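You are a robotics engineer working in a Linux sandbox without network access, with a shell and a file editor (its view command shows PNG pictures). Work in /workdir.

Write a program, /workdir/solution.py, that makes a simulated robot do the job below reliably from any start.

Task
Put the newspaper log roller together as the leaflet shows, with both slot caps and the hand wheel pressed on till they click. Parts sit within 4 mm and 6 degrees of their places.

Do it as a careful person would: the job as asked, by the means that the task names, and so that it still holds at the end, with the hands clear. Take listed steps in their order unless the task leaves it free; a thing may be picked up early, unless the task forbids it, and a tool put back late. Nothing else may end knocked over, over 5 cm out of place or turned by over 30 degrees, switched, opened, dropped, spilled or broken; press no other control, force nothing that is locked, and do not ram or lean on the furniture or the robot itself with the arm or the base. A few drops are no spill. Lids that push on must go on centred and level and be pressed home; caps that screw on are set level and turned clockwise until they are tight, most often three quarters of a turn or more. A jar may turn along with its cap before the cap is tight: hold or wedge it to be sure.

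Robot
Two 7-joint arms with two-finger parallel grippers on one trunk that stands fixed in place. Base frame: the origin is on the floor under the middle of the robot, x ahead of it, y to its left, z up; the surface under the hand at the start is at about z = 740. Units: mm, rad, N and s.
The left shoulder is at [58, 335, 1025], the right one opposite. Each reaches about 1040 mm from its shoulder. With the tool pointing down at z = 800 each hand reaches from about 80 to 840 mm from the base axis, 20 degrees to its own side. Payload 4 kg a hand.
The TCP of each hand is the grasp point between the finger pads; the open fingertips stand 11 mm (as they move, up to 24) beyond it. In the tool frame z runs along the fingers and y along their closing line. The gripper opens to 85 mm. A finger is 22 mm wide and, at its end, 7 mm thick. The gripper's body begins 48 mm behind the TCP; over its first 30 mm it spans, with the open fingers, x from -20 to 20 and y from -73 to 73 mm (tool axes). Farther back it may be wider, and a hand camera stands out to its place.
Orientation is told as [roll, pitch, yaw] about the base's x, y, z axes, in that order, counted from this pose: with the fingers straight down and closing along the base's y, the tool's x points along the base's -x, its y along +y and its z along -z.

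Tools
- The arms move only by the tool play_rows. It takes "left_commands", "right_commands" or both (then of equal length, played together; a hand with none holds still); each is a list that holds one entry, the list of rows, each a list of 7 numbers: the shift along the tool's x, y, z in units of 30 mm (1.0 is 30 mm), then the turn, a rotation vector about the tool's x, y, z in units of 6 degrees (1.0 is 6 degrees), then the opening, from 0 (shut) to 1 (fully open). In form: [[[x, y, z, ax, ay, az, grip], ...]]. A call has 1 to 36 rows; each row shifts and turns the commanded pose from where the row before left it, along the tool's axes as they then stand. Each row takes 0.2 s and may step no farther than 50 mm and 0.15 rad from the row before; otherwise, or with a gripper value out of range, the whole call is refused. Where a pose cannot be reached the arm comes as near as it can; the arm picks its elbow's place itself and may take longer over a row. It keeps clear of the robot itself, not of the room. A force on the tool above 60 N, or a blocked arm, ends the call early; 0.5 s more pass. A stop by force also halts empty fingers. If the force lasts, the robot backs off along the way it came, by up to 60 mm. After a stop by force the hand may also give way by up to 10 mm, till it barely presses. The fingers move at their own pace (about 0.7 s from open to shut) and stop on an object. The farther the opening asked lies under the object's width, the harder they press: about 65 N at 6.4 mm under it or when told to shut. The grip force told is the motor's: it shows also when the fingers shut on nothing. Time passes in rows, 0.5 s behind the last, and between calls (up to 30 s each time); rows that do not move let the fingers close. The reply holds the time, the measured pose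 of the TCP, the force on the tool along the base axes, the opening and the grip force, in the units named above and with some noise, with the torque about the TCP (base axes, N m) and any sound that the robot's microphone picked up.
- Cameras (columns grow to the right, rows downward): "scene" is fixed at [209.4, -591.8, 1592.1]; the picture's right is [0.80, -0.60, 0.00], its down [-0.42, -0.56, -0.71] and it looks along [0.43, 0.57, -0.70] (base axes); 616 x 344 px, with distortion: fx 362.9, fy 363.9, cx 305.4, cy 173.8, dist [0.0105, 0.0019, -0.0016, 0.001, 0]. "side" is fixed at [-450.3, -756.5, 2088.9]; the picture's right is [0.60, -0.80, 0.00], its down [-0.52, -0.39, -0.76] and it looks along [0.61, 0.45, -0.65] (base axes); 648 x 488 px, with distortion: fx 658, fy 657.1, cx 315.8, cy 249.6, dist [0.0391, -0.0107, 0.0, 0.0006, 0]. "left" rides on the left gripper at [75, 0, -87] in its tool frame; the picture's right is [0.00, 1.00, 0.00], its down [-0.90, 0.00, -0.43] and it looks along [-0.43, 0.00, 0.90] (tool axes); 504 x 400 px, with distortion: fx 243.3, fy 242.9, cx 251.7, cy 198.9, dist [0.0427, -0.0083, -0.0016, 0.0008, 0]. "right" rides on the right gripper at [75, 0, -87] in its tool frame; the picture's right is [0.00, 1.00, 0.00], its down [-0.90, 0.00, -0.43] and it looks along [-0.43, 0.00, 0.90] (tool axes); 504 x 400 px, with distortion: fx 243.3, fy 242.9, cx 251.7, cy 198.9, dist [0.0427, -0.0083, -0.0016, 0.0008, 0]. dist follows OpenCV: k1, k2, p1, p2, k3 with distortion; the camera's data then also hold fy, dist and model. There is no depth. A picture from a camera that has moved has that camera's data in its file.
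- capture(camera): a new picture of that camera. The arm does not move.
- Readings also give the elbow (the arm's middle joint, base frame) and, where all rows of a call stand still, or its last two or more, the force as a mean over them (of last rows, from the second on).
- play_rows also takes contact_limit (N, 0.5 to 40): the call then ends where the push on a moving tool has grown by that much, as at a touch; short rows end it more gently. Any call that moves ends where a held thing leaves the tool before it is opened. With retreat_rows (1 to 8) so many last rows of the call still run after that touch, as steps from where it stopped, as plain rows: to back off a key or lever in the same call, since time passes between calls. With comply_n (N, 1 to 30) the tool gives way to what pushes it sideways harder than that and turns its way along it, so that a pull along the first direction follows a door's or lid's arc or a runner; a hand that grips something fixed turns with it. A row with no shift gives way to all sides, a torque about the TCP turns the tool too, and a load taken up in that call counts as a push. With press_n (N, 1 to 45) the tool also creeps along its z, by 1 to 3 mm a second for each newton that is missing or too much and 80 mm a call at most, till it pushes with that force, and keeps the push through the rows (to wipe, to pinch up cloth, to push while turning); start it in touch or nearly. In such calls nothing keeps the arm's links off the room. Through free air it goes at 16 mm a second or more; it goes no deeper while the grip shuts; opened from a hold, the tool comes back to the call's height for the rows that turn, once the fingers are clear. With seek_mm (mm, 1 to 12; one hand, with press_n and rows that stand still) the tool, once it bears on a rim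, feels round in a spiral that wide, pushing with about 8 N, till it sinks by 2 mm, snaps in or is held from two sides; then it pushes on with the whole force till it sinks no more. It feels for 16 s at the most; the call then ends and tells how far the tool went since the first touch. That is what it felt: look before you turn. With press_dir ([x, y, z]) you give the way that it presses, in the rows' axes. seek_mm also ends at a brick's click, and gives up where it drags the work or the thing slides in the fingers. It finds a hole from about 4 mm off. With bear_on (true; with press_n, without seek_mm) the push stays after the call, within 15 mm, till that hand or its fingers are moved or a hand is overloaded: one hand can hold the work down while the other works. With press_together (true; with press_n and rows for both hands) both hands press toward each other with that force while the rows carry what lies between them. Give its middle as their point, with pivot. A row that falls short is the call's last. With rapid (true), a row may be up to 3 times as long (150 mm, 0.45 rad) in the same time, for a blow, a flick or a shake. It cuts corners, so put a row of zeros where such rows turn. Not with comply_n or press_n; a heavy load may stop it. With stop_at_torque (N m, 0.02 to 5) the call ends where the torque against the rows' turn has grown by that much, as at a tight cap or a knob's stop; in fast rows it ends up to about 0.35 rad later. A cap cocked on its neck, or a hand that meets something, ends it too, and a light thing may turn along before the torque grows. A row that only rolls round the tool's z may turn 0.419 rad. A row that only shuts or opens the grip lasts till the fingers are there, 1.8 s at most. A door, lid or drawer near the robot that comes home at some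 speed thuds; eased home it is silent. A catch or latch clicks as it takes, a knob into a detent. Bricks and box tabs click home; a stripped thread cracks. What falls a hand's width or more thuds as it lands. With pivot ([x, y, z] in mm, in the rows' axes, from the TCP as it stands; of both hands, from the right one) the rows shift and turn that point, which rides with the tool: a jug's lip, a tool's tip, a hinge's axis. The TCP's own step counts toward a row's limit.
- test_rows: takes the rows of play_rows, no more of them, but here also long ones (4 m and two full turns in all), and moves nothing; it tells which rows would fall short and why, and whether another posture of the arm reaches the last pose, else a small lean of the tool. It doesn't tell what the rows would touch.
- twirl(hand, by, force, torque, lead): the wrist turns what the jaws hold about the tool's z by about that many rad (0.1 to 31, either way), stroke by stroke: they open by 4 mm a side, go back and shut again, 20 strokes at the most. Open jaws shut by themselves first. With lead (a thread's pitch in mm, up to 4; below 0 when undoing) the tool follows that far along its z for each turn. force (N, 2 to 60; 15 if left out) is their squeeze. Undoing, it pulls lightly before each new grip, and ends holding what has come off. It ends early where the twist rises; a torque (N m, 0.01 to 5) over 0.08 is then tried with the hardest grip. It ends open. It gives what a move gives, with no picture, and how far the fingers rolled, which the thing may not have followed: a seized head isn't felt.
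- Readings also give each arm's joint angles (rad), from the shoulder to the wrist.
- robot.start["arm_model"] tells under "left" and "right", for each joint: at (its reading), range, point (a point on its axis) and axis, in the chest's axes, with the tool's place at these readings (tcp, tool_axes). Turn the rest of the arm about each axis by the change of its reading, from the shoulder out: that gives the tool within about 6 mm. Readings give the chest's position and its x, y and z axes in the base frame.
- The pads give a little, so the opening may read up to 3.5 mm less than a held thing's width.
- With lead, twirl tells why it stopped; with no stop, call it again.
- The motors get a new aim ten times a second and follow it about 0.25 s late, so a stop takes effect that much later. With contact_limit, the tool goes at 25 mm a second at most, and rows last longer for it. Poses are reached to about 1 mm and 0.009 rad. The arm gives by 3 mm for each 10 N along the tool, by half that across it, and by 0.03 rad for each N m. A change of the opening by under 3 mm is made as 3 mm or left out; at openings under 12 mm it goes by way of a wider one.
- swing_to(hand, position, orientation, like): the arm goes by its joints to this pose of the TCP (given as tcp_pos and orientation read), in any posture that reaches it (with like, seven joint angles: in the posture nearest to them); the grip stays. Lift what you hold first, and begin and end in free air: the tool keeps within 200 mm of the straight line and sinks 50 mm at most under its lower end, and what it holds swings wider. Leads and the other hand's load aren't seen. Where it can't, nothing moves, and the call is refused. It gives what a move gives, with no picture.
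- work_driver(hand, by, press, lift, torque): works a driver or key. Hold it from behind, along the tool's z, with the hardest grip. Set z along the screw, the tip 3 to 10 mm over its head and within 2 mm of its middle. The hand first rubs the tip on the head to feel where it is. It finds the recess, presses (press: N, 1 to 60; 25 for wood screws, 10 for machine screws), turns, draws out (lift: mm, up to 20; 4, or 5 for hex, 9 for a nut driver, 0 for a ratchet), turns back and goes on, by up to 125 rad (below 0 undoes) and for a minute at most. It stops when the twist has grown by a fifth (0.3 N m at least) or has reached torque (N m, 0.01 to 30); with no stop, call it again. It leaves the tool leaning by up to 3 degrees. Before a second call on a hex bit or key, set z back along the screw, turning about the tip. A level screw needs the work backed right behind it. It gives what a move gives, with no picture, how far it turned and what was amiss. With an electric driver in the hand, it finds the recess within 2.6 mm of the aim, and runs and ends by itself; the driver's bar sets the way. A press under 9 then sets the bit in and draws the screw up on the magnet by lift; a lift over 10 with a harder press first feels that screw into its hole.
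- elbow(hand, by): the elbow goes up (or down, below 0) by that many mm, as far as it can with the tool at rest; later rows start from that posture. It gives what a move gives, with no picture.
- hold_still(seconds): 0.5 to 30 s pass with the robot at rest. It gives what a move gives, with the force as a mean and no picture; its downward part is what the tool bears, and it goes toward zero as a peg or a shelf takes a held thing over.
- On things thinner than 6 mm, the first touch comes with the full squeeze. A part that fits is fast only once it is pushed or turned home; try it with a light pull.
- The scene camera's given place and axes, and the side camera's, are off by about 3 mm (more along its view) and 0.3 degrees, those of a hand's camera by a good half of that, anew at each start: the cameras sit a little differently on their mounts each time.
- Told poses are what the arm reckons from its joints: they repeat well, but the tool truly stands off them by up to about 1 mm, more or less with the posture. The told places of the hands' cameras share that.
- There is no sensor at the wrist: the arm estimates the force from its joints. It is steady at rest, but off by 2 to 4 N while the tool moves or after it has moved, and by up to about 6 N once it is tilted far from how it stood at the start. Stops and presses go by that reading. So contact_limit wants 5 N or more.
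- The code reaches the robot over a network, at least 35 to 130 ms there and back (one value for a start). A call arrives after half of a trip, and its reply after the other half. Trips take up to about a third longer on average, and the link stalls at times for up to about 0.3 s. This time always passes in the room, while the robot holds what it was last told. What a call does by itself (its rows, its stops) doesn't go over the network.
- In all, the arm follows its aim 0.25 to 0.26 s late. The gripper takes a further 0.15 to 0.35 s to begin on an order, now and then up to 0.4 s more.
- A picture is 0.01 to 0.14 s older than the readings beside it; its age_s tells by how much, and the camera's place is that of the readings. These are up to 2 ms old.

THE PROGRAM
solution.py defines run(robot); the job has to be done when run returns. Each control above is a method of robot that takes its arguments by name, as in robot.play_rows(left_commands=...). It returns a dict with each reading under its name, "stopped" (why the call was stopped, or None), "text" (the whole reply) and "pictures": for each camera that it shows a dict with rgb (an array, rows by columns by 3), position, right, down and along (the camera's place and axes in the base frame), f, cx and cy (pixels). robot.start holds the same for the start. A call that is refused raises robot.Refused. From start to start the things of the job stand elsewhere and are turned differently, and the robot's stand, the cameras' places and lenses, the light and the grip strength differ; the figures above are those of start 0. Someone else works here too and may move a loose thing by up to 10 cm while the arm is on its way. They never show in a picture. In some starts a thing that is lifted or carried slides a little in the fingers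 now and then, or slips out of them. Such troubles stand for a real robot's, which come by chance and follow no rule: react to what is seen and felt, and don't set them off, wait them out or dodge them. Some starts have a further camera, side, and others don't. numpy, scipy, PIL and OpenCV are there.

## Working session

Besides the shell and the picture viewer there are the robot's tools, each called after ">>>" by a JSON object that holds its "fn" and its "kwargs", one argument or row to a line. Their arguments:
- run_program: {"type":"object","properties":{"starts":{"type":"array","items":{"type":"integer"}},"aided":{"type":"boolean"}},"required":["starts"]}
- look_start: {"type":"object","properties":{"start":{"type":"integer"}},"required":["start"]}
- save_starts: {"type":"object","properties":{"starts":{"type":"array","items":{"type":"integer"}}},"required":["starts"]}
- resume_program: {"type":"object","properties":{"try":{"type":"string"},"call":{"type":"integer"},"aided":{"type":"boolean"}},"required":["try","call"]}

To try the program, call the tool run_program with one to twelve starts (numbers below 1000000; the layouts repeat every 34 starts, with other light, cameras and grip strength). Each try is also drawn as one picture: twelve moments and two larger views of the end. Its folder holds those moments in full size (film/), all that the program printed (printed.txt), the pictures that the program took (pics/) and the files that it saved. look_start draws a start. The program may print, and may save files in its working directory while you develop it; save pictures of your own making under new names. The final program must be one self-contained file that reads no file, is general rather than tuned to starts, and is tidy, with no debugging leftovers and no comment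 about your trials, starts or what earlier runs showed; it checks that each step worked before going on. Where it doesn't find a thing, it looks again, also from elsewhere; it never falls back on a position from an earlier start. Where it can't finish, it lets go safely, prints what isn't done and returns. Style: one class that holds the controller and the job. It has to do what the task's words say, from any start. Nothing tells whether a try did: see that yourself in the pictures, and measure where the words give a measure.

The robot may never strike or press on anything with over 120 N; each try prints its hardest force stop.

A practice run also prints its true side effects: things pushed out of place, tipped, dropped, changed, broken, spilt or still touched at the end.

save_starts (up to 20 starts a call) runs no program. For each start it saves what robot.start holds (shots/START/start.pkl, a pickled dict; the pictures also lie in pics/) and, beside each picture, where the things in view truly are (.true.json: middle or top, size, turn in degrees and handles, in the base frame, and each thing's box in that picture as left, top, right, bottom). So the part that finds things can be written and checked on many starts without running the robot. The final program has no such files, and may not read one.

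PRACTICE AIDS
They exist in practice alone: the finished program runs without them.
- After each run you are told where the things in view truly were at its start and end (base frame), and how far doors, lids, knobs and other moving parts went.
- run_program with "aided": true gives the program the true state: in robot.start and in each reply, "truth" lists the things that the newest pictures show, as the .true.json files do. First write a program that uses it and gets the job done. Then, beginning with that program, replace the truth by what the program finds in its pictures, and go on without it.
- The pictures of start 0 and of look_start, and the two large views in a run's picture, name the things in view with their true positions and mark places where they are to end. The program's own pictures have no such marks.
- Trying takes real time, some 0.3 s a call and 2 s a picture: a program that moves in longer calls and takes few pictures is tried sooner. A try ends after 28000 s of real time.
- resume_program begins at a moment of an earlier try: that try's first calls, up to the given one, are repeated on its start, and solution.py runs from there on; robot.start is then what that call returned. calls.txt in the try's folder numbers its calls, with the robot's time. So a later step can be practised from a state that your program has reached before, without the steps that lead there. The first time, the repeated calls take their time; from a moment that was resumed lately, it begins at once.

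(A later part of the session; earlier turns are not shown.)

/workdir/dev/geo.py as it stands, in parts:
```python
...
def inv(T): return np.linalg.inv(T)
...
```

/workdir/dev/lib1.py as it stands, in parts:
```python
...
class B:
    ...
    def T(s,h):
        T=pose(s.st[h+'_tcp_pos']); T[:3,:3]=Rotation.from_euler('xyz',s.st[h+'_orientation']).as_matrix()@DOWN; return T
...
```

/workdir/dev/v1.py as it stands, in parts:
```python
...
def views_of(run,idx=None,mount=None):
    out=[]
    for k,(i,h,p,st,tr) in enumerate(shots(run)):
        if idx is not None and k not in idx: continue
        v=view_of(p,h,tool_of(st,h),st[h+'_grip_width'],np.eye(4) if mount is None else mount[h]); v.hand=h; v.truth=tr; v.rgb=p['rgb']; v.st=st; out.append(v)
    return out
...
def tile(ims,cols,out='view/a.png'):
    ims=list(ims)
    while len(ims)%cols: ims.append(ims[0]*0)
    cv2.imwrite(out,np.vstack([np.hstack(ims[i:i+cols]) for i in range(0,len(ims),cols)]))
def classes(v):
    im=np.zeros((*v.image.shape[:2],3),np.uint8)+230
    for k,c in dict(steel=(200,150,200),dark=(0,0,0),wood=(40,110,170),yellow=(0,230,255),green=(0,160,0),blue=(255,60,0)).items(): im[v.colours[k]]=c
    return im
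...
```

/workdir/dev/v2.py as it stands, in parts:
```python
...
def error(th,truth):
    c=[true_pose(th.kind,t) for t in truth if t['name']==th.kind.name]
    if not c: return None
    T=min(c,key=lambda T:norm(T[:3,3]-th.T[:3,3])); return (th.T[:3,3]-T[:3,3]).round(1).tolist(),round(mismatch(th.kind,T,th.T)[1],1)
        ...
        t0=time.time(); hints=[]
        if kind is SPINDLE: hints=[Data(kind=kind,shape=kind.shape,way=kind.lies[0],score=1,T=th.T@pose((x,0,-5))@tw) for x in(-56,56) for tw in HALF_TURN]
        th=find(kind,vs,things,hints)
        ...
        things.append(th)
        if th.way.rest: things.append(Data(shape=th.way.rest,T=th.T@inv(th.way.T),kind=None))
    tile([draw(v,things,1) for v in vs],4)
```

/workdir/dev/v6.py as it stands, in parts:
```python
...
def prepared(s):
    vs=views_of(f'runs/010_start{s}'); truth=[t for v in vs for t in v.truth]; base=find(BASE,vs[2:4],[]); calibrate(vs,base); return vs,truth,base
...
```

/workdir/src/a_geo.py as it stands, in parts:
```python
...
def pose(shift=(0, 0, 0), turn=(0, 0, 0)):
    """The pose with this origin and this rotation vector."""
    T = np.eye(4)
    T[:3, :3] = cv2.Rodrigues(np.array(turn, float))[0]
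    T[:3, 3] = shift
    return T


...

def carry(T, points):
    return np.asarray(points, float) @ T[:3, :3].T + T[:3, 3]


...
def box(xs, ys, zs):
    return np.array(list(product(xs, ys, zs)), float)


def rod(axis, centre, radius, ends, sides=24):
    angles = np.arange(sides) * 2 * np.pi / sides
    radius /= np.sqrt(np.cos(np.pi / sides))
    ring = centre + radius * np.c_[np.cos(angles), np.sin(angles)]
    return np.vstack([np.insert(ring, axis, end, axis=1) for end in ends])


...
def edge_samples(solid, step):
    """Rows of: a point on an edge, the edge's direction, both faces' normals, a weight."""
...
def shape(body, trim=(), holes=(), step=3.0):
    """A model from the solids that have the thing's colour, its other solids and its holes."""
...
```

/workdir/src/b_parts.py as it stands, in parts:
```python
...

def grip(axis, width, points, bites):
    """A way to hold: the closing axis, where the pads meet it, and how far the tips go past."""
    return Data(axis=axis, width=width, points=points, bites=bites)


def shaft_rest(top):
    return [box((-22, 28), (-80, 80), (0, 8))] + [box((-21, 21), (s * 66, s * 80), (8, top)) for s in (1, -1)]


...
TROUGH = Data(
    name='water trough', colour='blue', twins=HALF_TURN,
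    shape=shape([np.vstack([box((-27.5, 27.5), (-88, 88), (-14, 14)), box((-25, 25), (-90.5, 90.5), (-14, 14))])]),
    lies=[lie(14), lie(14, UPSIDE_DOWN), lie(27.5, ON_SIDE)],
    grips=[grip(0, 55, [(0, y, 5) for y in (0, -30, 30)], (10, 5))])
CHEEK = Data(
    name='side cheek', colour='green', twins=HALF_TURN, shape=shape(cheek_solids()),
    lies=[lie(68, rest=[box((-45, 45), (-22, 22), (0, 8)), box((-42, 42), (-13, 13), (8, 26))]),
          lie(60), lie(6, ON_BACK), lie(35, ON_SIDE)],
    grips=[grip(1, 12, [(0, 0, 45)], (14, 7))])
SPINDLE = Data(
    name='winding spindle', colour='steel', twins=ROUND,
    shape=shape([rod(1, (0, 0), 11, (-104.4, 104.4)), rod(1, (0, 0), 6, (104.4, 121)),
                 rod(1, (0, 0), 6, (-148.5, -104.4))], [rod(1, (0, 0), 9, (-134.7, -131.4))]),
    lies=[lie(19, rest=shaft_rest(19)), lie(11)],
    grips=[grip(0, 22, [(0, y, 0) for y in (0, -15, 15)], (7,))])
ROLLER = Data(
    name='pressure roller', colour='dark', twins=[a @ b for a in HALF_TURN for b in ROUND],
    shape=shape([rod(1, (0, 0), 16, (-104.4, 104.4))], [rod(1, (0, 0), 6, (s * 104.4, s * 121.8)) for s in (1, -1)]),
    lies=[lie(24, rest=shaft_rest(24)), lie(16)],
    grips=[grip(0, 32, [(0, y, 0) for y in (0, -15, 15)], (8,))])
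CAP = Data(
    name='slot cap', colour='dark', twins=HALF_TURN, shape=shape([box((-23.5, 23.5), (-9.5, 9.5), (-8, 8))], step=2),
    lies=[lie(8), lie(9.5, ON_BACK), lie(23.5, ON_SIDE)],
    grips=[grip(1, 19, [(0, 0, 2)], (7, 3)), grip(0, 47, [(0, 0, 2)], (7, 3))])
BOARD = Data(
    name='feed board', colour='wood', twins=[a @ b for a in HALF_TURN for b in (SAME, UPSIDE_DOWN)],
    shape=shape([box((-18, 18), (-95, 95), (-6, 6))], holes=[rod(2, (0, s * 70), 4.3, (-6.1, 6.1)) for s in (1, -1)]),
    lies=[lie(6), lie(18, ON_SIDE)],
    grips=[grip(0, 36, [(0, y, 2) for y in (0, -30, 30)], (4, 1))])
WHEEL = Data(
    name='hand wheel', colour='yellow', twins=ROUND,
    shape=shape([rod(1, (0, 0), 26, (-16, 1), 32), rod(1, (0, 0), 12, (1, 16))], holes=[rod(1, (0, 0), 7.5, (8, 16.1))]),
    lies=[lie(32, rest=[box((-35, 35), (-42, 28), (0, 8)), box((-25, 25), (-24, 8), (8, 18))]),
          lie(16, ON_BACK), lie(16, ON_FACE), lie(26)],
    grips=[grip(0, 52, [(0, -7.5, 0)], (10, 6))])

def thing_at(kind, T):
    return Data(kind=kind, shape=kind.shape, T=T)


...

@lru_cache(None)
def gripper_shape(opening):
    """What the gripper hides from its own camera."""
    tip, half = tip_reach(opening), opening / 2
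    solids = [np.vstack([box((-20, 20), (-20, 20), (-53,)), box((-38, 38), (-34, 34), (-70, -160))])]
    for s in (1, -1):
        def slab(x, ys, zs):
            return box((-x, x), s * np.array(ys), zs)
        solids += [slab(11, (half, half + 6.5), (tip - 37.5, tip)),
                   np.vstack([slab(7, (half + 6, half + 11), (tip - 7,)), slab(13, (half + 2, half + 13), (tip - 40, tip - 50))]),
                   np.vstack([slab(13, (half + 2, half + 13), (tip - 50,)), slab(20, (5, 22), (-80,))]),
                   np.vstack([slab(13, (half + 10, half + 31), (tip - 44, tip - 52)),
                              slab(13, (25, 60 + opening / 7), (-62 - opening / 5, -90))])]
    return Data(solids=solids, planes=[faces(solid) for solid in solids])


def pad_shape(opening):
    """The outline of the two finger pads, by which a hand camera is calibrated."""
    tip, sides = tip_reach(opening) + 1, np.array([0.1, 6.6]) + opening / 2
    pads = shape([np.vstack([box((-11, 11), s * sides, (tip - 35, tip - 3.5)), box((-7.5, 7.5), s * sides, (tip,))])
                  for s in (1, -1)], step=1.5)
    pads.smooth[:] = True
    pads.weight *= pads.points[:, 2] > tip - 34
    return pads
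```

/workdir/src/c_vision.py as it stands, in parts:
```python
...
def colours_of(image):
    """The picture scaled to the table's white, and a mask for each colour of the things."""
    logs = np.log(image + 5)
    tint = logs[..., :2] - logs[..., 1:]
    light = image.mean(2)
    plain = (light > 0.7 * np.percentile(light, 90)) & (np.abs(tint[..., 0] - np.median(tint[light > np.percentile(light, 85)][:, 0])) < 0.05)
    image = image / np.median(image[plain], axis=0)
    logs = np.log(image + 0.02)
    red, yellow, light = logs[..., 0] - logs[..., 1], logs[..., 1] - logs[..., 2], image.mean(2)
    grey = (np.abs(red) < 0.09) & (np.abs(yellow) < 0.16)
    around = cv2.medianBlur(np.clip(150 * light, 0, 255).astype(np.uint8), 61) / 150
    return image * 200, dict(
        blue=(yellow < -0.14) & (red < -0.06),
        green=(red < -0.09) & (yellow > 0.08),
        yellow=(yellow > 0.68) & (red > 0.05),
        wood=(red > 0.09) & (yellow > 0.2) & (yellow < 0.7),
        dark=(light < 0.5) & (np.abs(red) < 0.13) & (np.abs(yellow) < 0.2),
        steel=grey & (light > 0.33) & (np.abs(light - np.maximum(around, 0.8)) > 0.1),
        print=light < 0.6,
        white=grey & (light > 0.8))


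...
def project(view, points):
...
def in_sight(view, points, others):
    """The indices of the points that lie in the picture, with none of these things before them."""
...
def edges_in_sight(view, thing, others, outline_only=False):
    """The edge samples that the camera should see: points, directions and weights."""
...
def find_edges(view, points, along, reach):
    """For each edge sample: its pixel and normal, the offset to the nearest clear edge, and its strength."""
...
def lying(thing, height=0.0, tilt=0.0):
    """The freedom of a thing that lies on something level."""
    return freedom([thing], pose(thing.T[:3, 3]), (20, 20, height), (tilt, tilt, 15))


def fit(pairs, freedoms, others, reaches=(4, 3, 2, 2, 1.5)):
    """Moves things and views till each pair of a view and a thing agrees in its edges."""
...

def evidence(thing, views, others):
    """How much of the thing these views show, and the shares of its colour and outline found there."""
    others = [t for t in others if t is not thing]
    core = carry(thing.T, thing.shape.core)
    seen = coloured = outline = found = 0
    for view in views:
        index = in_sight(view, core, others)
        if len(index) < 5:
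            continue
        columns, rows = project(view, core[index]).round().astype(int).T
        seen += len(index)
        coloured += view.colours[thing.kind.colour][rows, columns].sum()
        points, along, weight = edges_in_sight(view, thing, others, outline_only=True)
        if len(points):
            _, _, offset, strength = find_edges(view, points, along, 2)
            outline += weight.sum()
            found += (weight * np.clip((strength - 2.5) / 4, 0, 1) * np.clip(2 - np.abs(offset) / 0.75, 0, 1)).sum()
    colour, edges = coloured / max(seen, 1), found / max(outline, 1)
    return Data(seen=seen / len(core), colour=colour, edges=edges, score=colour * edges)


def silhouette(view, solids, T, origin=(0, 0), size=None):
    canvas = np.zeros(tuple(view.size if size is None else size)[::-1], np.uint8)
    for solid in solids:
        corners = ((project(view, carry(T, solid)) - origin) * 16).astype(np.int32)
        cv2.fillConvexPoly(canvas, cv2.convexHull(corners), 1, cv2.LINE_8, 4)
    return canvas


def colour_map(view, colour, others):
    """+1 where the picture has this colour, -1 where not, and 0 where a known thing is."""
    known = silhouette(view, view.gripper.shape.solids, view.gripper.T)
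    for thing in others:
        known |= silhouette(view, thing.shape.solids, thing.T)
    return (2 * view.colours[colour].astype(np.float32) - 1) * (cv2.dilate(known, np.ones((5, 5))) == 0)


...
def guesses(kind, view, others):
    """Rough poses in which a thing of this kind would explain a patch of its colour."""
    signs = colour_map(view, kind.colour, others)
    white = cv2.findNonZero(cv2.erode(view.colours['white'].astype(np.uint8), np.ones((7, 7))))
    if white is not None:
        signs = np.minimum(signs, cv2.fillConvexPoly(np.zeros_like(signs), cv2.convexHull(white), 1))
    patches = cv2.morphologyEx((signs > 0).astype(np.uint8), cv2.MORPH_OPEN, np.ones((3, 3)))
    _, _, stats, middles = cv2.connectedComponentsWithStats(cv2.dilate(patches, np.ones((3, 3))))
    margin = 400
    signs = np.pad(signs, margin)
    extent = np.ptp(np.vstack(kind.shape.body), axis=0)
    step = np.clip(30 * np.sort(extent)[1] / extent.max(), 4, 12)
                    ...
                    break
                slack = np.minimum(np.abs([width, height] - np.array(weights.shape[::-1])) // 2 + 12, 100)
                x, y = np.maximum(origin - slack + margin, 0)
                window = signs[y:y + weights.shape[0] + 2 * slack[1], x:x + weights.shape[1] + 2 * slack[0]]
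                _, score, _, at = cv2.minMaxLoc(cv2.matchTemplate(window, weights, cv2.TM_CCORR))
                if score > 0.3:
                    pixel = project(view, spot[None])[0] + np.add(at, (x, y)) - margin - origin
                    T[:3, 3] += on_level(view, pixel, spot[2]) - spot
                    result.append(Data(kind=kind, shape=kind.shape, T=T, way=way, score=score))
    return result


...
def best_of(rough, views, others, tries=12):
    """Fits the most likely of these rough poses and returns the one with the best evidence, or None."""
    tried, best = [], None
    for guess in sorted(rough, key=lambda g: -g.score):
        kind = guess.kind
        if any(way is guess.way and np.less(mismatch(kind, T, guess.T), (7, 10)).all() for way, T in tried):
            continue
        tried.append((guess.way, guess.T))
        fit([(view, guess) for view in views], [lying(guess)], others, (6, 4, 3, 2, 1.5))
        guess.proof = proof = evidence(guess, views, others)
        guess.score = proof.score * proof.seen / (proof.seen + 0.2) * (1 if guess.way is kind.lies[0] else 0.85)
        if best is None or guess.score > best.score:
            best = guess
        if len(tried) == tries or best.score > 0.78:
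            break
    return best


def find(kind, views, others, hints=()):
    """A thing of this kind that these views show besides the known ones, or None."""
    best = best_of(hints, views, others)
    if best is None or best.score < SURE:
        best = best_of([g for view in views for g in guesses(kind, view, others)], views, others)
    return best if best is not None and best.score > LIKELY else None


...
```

```bash
cd /workdir && cat > dev/v7.py <<'E'
from v6 import *
np.set_printoptions(suppress=True,precision=2,linewidth=200)
vs,truth,base=prepared(15)
for i,v in enumerate(vs):
    g=guesses(CHEEK,v,[base]); g.sort(key=lambda a:-a.score)
    for a in g[:4]: print(i,round(a.score,2),[w is a.way for w in CHEEK.lies].index(True),error(a,truth))
tile([classes(vs[i]) for i in (5,6,7,8)]+[classes(v) for v in views_of('runs/010_start30',(0,1,3,4))],4)
E
OMP_NUM_THREADS=1 python3 dev/v7.py
```

```text
5 0.3 1 ([-0.7, 5.2, -8.0], np.float64(12.0))
5 0.3 1 ([1.4, -0.0, -8.0], np.float64(0.0))
6 0.54 1 ([0.5, 0.7, -8.0], np.float64(0.0))
6 0.52 1 ([-2.4, 4.6, -8.0], np.float64(12.0))
6 0.51 0 ([2.9, -0.4, 0.0], np.float64(0.0))
6 0.5 0 ([-1.4, 3.7, 0.0], np.float64(12.0))
7 0.63 0 ([1.3, 11.7, 0.0], np.float64(0.0))
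7 0.63 1 ([1.0, 17.7, -8.0], np.float64(0.0))
7 0.61 0 ([1.3, 11.7, 0.0], np.float64(12.0))
7 0.6 0 ([-0.1, 11.7, 0.0], np.float64(12.0))
```

View /workdir/view/a.png

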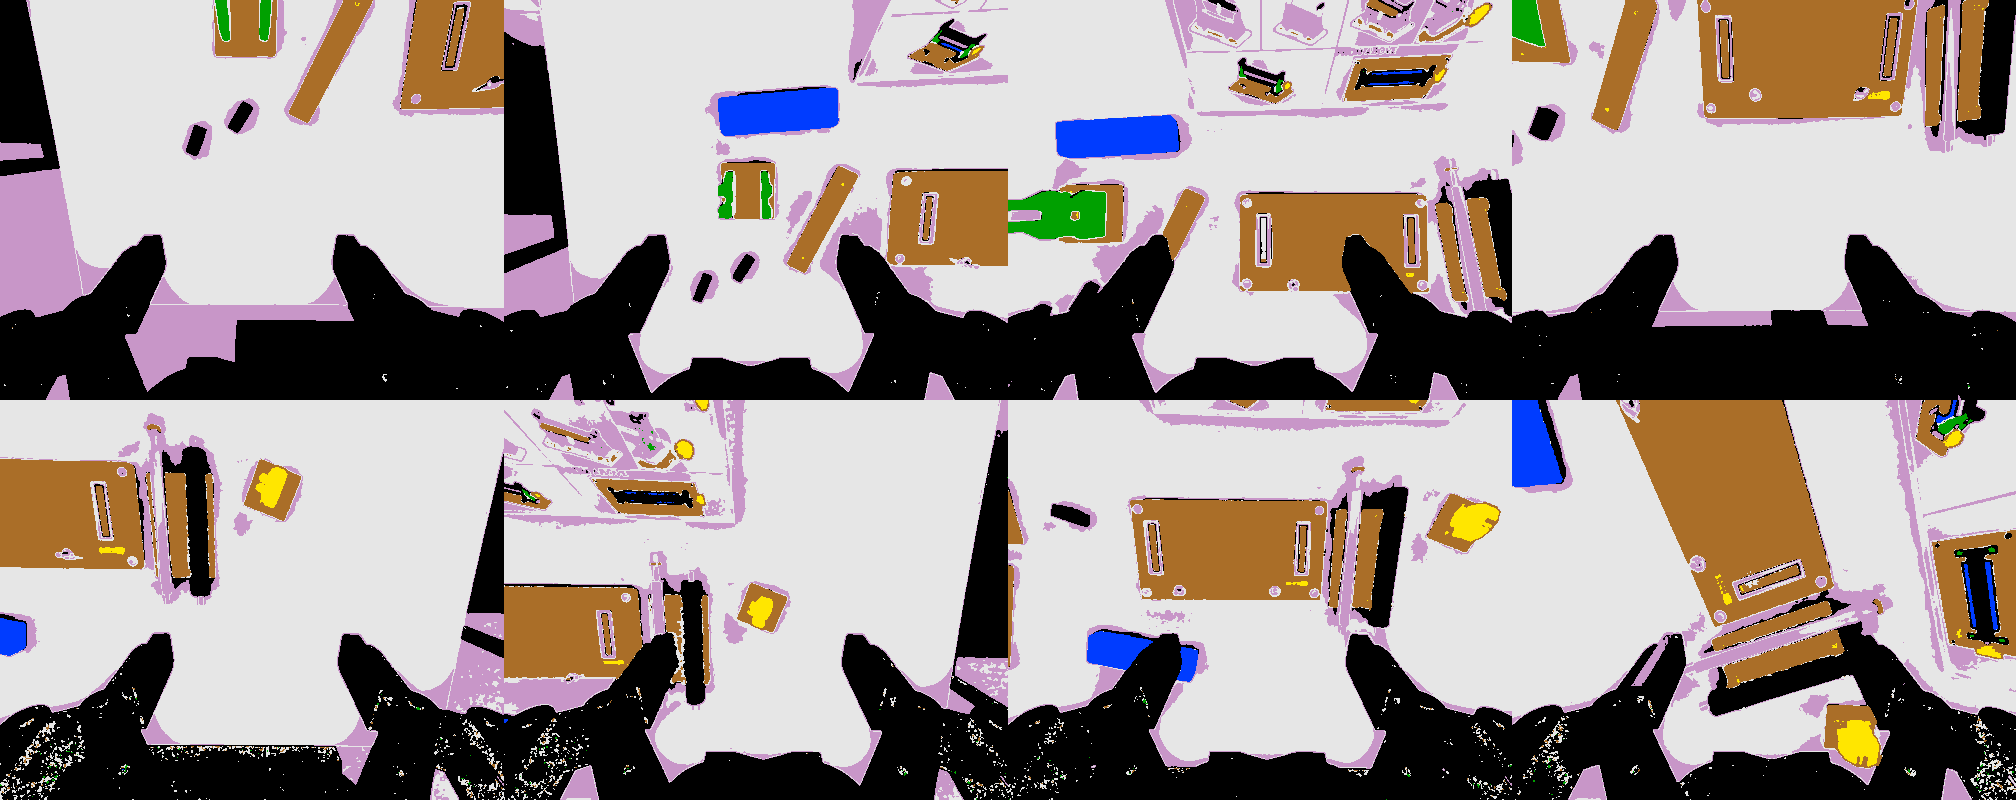

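```bash
cd /workdir && python3 - <<'E'
p='src/b_parts.py'; s=open(p).read()
s=s.replace('''    return [box((-22, 28), (-80, 80), (0, 8))]''','''    return [box((-26, 26), (-80, 80), (0, 8))]''')
s=s.replace('''def shaft_rest(top):''','''def trough_shape():
    def outline(x, y, z):
        return np.vstack([box((-x, x), (2.5 - y, y - 2.5), (z,)), box((2.5 - x, x - 2.5), (-y, y), (z,))])
    return shape([np.vstack([outline(26.5, 89.5, -14), outline(26.8, 89.8, 14)])], holes=[box((-25, 25), (-88, 88), (-14, 14.1))])


def shaft_rest(top):''')
s=s.replace('''    shape=shape([np.vstack([box((-27.5, 27.5), (-88, 88), (-14, 14)), box((-25, 25), (-90.5, 90.5), (-14, 14))])]),
''','''    shape=trough_shape(),
''')
s=s.replace("""grips=[grip(0, 55, [(0, y, 5) for y in (0, -30, 30)], (10, 5))])""","""grips=[grip(0, 54, [(0, y, 5) for y in (0, -12, 12, -35, 35)], (10, 5), squeeze=4)])""")
s=s.replace('''def grip(axis, width, points, bites):
    """A way to hold: the closing axis, where the pads meet it, and how far the tips go past."""
    return Data(axis=axis, width=width, points=points, bites=bites)''','''def grip(axis, width, points, bites, squeeze=85):
    """A way to hold: the closing axis, where the pads meet it, and how far the tips go past."""
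    return Data(axis=axis, width=width, points=points, bites=bites, shut=max(width - squeeze, 0))''')
s=s.replace("grips=[grip(1, 12, [(0, 0, 45)], (14, 7))])","grips=[grip(1, 12, [(0, 0, 45)], (14, 7)), grip(0, 40, [(0, 0, 45)], (14, 7, 2))])")
s=s.replace("grips=[grip(0, 22, [(0, y, 0) for y in (0, -15, 15)], (7,))])","grips=[grip(0, 22, [(0, y, 0) for y in (0, -10, 10, -20, 20)], (7, 3))])")
s=s.replace("grips=[grip(0, 32, [(0, y, 0) for y in (0, -15, 15)], (8,))])","grips=[grip(0, 32, [(0, y, 0) for y in (0, -10, 10, -20, 20)], (9, 4))])")
s=s.replace("[(0, y, 2) for y in (0, -30, 30)], (4, 1))","[(0, y, 2) for y in (0, -12, 12, -30, 30)], (3, 0))")
s=s.replace('''def thing_at(kind, T):
    return Data(kind=kind, shape=kind.shape, T=T)
''','''COLLAR = np.array([(x, y, 0) for x in (-7, 0, 7) for y in range(-137, -128)], float)


def leaflet_step(kind, place, depth, way=(0, 0, -1), click=False, let_go=0):
    """A part's place on the base, the way and depth it goes in, and how far short of it the fingers open."""
    return Data(kind=kind, T=pose(place), depth=depth, way=np.array(way, float), click=click, let_go=let_go)


STEPS = [leaflet_step(TROUGH, (0, 0, 30), 5),
         leaflet_step(CHEEK, (0, -112, 76), 20),
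         leaflet_step(CHEEK, (0, 112, 76), 20),
         leaflet_step(SPINDLE, (0, 0, 78), 69),
         leaflet_step(ROLLER, (0, 0, 105), 47),
         leaflet_step(CAP, (0, -112, 132), 12, click=True),
         leaflet_step(CAP, (0, 112, 132), 12, click=True),
         leaflet_step(BOARD, (-60, 0, 66), 16, let_go=8),
         leaflet_step(WHEEL, (0, -151, 78), 14, way=(0, 1, 0), click=True)]


def thing_at(kind, T, way=None, score=1):
    return Data(kind=kind, shape=kind.shape, T=T, way=way, score=score)


def rests_of(things):
    """The holders and rests that these things lie on."""
    return [Data(shape=thing.way.rest, T=thing.T @ inv(thing.way.T)) for thing in things if thing.way and thing.way.rest]
''')
s=s.replace('''np.vstack([slab(13, (half + 10, half + 31), (tip - 44, tip - 52)),
''','''np.vstack([slab(13, (half + 10, half + 27), (tip - 45,)), slab(13, (half + 31.5,), (tip - 50,)),
''')
s=s.replace('''def pad_shape(opening):''','''@lru_cache(None)
def hand_points(opening):
    """Points all over the gripper, its camera and the wrist, to keep them clear of things."""
    housing = [box((-59, 105), (-20, 20), (-78, -118)), box((0, 75), (-47, 47), (-135, -160)),
               rod(2, (0, 0), 52, (-160, -360), 8)]
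    return np.vstack([*(solids := gripper_shape(opening).solids + housing),
                      *(edge_samples(solid, 7 + 13 * (np.ptp(solid) > 200))[:, :3] for solid in solids)])


def pad_shape(opening):''')
open(p,'w').write(s)

p='src/a_geo.py'; s=open(p).read()
s=s.replace('''def carry(T, points):''','''def shifted(T, shift):
    return pose(shift) @ T


def carry(T, points):''')
open(p,'w').write(s)

p='src/c_vision.py'; s=open(p).read()
old=s[s.index('def evidence('):s.index('def silhouette(')]
new='''def coloured(view, colour, points, others):
    """For those of the points that are in sight: whether the picture has this colour there."""
    columns, rows = project(view, points[in_sight(view, points, others)]).round().astype(int).T
    return view.colours[colour][rows, columns]


def evidence(thing, views, others):
    """How much of the thing these views show, and the shares of its colour and outline found there."""
    others = [t for t in others if t is not thing]
    colour, collar, outline, found = [], [], np.zeros(3), np.zeros(3)
    for view in views:
        shown = coloured(view, thing.kind.colour, carry(thing.T, thing.shape.core), others)
        if len(shown) < 5:
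            continue
        colour += list(shown)
        if thing.kind is SPINDLE and len(shown := coloured(view, 'brass', carry(thing.T, COLLAR), others)):
            collar.append(shown.any())
        points, along, weight = edges_in_sight(view, thing, others, outline_only=True)
        if len(points):
            _, _, offset, strength = find_edges(view, points, along, 2.5)
            direction = np.abs(along @ thing.T[:3, :3]).argmax(1)
            outline += np.bincount(direction, weight, 3)
            found += np.bincount(direction, weight * np.clip((strength - 2.5) / 4, 0, 1)
                                 * np.clip(2 - np.abs(offset), 0, 1), 3)
    share = sum(colour) / max(len(colour), 1) * (0.5 + 0.5 * np.mean(collar) if collar else 1)
    edges = (found / np.sqrt(outline + 1)).sum() / max((outline / np.sqrt(outline + 1)).sum(), 1)
    return Data(seen=len(colour) / len(thing.shape.core), colour=share, edges=edges, score=share * edges)


'''
s=s.replace(old,new)
s=s.replace("""        steel=grey & (light > 0.33) & (np.abs(light - np.maximum(around, 0.8)) > 0.1),
""","""        brass=(red > 0.06) & (yellow > 0.2),
        steel=grey & (light > 0.3),
        shine=grey & (light > 0.3) & (np.abs(light - np.maximum(around, 0.8)) > 0.12),
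""")
s=s.replace("signs = colour_map(view, kind.colour, others)\n    white","signs = colour_map(view, 'shine' if kind is SPINDLE else kind.colour, others)\n    white")
s=s.replace("result.append(Data(kind=kind, shape=kind.shape, T=T, way=way, score=score))","result.append(thing_at(kind, T, way, score))")
s=s.replace("""        fit([(view, guess) for view in views], [lying(guess)], others, (6, 4, 3, 2, 1.5))
        guess.proof = proof = evidence(guess, views, others)
""","""        fit([(view, guess) for view in views], [lying(guess)], others + rests_of([guess]), (6, 4, 3, 2, 1.5))
        guess.proof = proof = evidence(guess, views, others + rests_of([guess]))
""")
s=s.replace("""        best = best_of([g for view in views for g in guesses(kind, view, others)], views, others)
""","""        rough = sorted((g for view in views for g in guesses(kind, view, others)), key=lambda g: -g.score)[:150]
        for guess in rough:
            core = carry(guess.T, kind.shape.core[:40])
            shown = np.concatenate([coloured(view, kind.colour, core, others) for view in views])
            guess.score *= (shown.sum() / (len(shown) + 1)) ** 2 * (1 if guess.way is kind.lies[0] else 0.8)
        best = max(filter(None, (best, best_of(rough, views, others))), key=lambda g: g.score, default=None)
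""")
open(p,'w').write(s)
p='dev/v2.py'; s=open(p).read()
s=s.replace("Data(kind=kind,shape=kind.shape,way=kind.lies[0],score=1,T=th.T@pose((x,0,-5))@tw)","thing_at(kind,th.T@pose((x,0,-5))@tw,kind.lies[0])")
s=s.replace("        if th.way.rest: things.append(Data(shape=th.way.rest,T=th.T@inv(th.way.T),kind=None))","        things+=rests_of([th])")
open(p,'w').write(s)
E
(OMP_NUM_THREADS=1 python3 dev/v2.py 0 1 2 4 5 13 > /tmp/a.txt 2>&1 &  OMP_NUM_THREADS=1 python3 dev/v2.py 15 17 25 27 28 30 > /tmp/b.txt 2>&1; wait; cat /tmp/a.txt /tmp/b.txt)
```

```text
start 0 [642.11   0.78 740.  ] [0.09 0.9  1.83] [0.85 1.2  2.97] 1.4
   leaflet           7.0s way 0 seen 3.7 col 0.85 edge 0.59 ([2.5, -1.1, 0.0], 2.4)
   water trough      2.9s way 0 seen 4.9 col 0.99 edge 0.75 ([2.6, 0.7, 0.0], 1.0)
   side cheek        0.8s way 0 seen 1.6 col 0.98 edge 0.91 ([2.4, -0.5, -0.0], 0.1)
   side cheek        0.4s way 0 seen 2.5 col 0.97 edge 0.89 ([2.4, 0.3, -0.0], 0.5)
   hand wheel        0.7s way 0 seen 2.6 col 0.99 edge 0.92 ([2.5, 1.0, -0.0], 0.6)
   pressure roller   3.4s way 0 seen 4.2 col 0.93 edge 0.84 ([3.1, 2.3, -0.0], 0.2)
   winding spindle   0.5s way 0 seen 4.4 col 0.95 edge 0.65 ([2.7, 1.4, 0.0], 0.1)
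   feed board        0.6s way 0 seen 3.1 col 0.97 edge 0.91 ([2.4, -1.0, 0.0], 0.5)
   slot cap          1.2s way 0 seen 7.0 col 0.97 edge 0.84 ([2.4, 0.6, 0.0], 0.1)
   slot cap          2.0s way 0 seen 6.0 col 0.96 edge 0.77 ([2.4, 0.0, 0.0], 2.9)
start 1 [640.48  -0.38 740.  ] [-1.09 -1.34  1.44] [-0.97  0.17  3.48] 1.1
   leaflet           7.1s way 0 seen 4.0 col 0.93 edge 0.65 ([-0.9, 0.2, 0.0], 0.5)
   side cheek        1.0s way 0 seen 2.2 col 0.95 edge 0.85 ([0.1, -1.3, -0.0], 2.2)
   side cheek        0.9s way 0 seen 1.5 col 0.97 edge 0.80 ([0.9, 0.0, -0.0], 1.4)
   hand wheel        0.7s way 0 seen 2.6 col 0.99 edge 0.86 ([1.8, -0.0, -0.0], 1.4)
   slot cap          0.9s way 0 seen 2.8 col 0.97 edge 0.95 ([1.3, -0.4, 0.0], 1.7)
   slot cap          1.3s way 0 seen 6.0 col 0.84 edge 0.87 ([1.6, -1.1, 0.0], 0.0)
start 2 [640.64 -99.52 740.  ] [ 0.46  0.84 -0.87] [ 0.19 -0.18  3.96] 1.9
   leaflet           6.1s way 0 seen 2.7 col 0.91 edge 0.62 ([-2.2, -0.6, 0.0], 1.2)
   water trough      1.2s way 0 seen 5.1 col 1.00 edge 0.87 ([2.7, 1.2, 0.0], 0.4)
   side cheek        1.0s way 0 seen 3.6 col 0.98 edge 0.84 ([2.2, -0.5, 0.0], 0.6)
   side cheek        1.3s way 0 seen 2.1 col 0.97 edge 0.87 ([1.6, -1.2, 0.0], 0.7)
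   feed board        0.7s way 0 seen 1.8 col 0.95 edge 0.92 ([2.5, -0.6, -0.0], 0.2)
   slot cap          1.2s way 0 seen 6.6 col 0.94 edge 0.87 ([1.9, -0.1, 0.0], 0.7)
   slot cap          1.1s way 0 seen 5.3 col 0.94 edge 0.91 ([2.6, 0.3, 0.0], 1.3)
start 4 [641.45   0.34 740.  ] [-1.17  0.14 -0.8 ] [-1.39  1.13  2.32] 1.1
   leaflet           7.3s way 0 seen 4.4 col 0.91 edge 0.65 ([-1.3, 2.9, 0.0], 1.3)
   water trough      1.2s way 0 seen 5.8 col 1.00 edge 0.81 ([1.7, 1.1, -0.0], 0.7)
   side cheek        0.6s way 0 seen 3.1 col 0.97 edge 0.89 ([1.9, 0.3, -0.0], 0.1)
   hand wheel        0.7s way 0 seen 2.6 col 0.99 edge 0.95 ([2.2, -0.1, -0.0], 0.2)
   pressure roller   1.4s way 0 seen 3.9 col 0.96 edge 0.94 ([1.8, 0.3, -0.0], 0.3)
   winding spindle   0.4s way 0 seen 4.3 col 0.96 edge 0.73 ([1.9, 0.5, -0.0], 0.1)
   slot cap          0.7s way 0 seen 2.0 col 0.97 edge 0.98 ([1.6, 0.6, -0.0], 0.2)
   slot cap          0.7s way 0 seen 3.0 col 0.96 edge 0.96 ([1.8, -0.4, -0.0], 0.2)
start 5 [690.17  49.51 740.  ] [-0.92  0.82 -2.6 ] [-0.15  0.76  0.7 ] 2.6
   leaflet           7.6s way 0 seen 2.9 col 0.85 edge 0.76 ([0.6, -1.6, 0.0], 1.3)
   water trough      2.9s way 0 seen 4.7 col 1.00 edge 0.77 ([1.5, -0.8, -0.0], 2.3)
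   side cheek        1.7s way 0 seen 3.5 col 0.97 edge 0.83 ([1.0, -2.0, -0.0], 1.4)
   winding spindle   0.5s way 0 seen 5.6 col 0.96 edge 0.64 ([0.5, -0.7, 0.0], 0.6)
start 13 [689.17 -49.33 740.  ] [ 0.3  -1.98 -0.43] [ 0.16 -2.52  1.55] 1.1
   leaflet           7.3s way 0 seen 3.0 col 0.92 edge 0.72 ([-0.2, 0.1, 0.0], 1.0)
   water trough      1.3s way 0 seen 6.2 col 1.00 edge 0.87 ([-0.5, -0.2, 0.0], 1.6)
   side cheek        1.3s way 0 seen 2.9 col 0.98 edge 0.71 ([-1.4, -1.4, -0.0], 2.3)
   hand wheel        0.8s way 0 seen 1.2 col 1.00 edge 0.89 ([-0.9, 1.2, 0.0], 1.3)
   winding spindle   0.4s way 0 seen 4.1 col 0.94 edge 0.65 ([0.7, 0.6, 0.0], 0.0)
start 15 [690.11  50.04 740.  ] [ 1.61  0.41 -1.51] [2.19 1.17 2.64] 2.9
   leaflet           8.0s way 0 seen 2.8 col 0.90 edge 0.76 ([-0.8, -0.5, 0.0], 1.4)
   water trough      1.5s way 0 seen 2.9 col 0.99 edge 0.69 ([1.4, -0.8, 0.0], 3.7)
   side cheek        0.5s way 0 seen 1.3 col 0.95 edge 0.77 ([0.3, 2.7, -0.0], 2.7)
   winding spindle   0.7s way 0 seen 6.0 col 0.94 edge 0.61 ([0.3, 1.1, -0.0], 0.5)
start 17 [639.46  -1.08 740.  ] [-1.4  -0.94  1.42] [-1.41 -0.31  1.97] 1.1
   leaflet           7.2s way 0 seen 3.3 col 0.93 edge 0.61 ([-6.7, 2.2, 0.0], 0.2)
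   water trough      2.9s way 0 seen 5.7 col 0.99 edge 0.68 ([-2.6, 0.3, -0.0], 1.9)
   side cheek        1.1s way 0 seen 2.1 col 0.93 edge 0.80 ([0.6, 2.1, -0.0], 0.0)
   side cheek        0.9s way 0 seen 1.7 col 0.96 edge 0.76 ([-3.1, 1.1, -0.0], 0.0)
   winding spindle   0.5s way 0 seen 4.8 col 0.96 edge 0.65 ([-0.1, -1.0, 0.0], 0.4)
   feed board        1.8s way 0 seen 3.4 col 0.95 edge 0.73 ([-1.3, 0.0, 0.0], 3.3)
   slot cap          1.9s way 0 seen 5.0 col 0.95 edge 0.72 ([-0.1, -1.6, -0.0], 3.9)
   slot cap          1.5s way 0 seen 4.9 col 0.94 edge 0.69 ([-3.8, -1.7, -0.0], 3.9)
start 25 [639.19 -99.99 740.  ] [ 0.25 -1.1  -1.54] [-0.91 -1.3   5.42] 1.9
   leaflet           7.3s way 0 seen 2.8 col 0.71 edge 0.70 ([2.2, -0.8, 0.0], 2.4)
   hand wheel        0.6s way 0 seen 1.7 col 0.98 edge 0.90 ([-0.8, 1.2, 0.0], 2.2)
start 27 [690.03 100.74 740.  ] [ 1.2  -1.14  0.07] [-0.74 -0.71 -1.31] 1.8
   leaflet           5.9s way 0 seen 2.7 col 0.91 edge 0.67 ([-0.6, -1.4, 0.0], 0.7)
start 28 [689.32 -99.58 740.  ] [0.8  0.67 0.97] [-1.61  0.08 -1.69] 1.2
   leaflet           7.3s way 0 seen 2.7 col 0.89 edge 0.78 ([-0.5, 0.1, 0.0], 0.5)
start 30 [639.63  50.93 740.  ] [1.68 0.43 0.97] [-1.91  0.18 -2.68] 1.8
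   leaflet           7.0s way 0 seen 3.2 col 0.94 edge 0.64 ([-2.2, 1.5, 0.0], 0.8)
   hand wheel        1.0s way 0 seen 3.5 col 0.98 edge 0.91 ([0.2, 1.0, 0.0], 1.9)
   winding spindle   0.6s way 0 seen 5.2 col 0.90 edge 0.72 ([0.9, 1.9, -0.0], 0.7)
```

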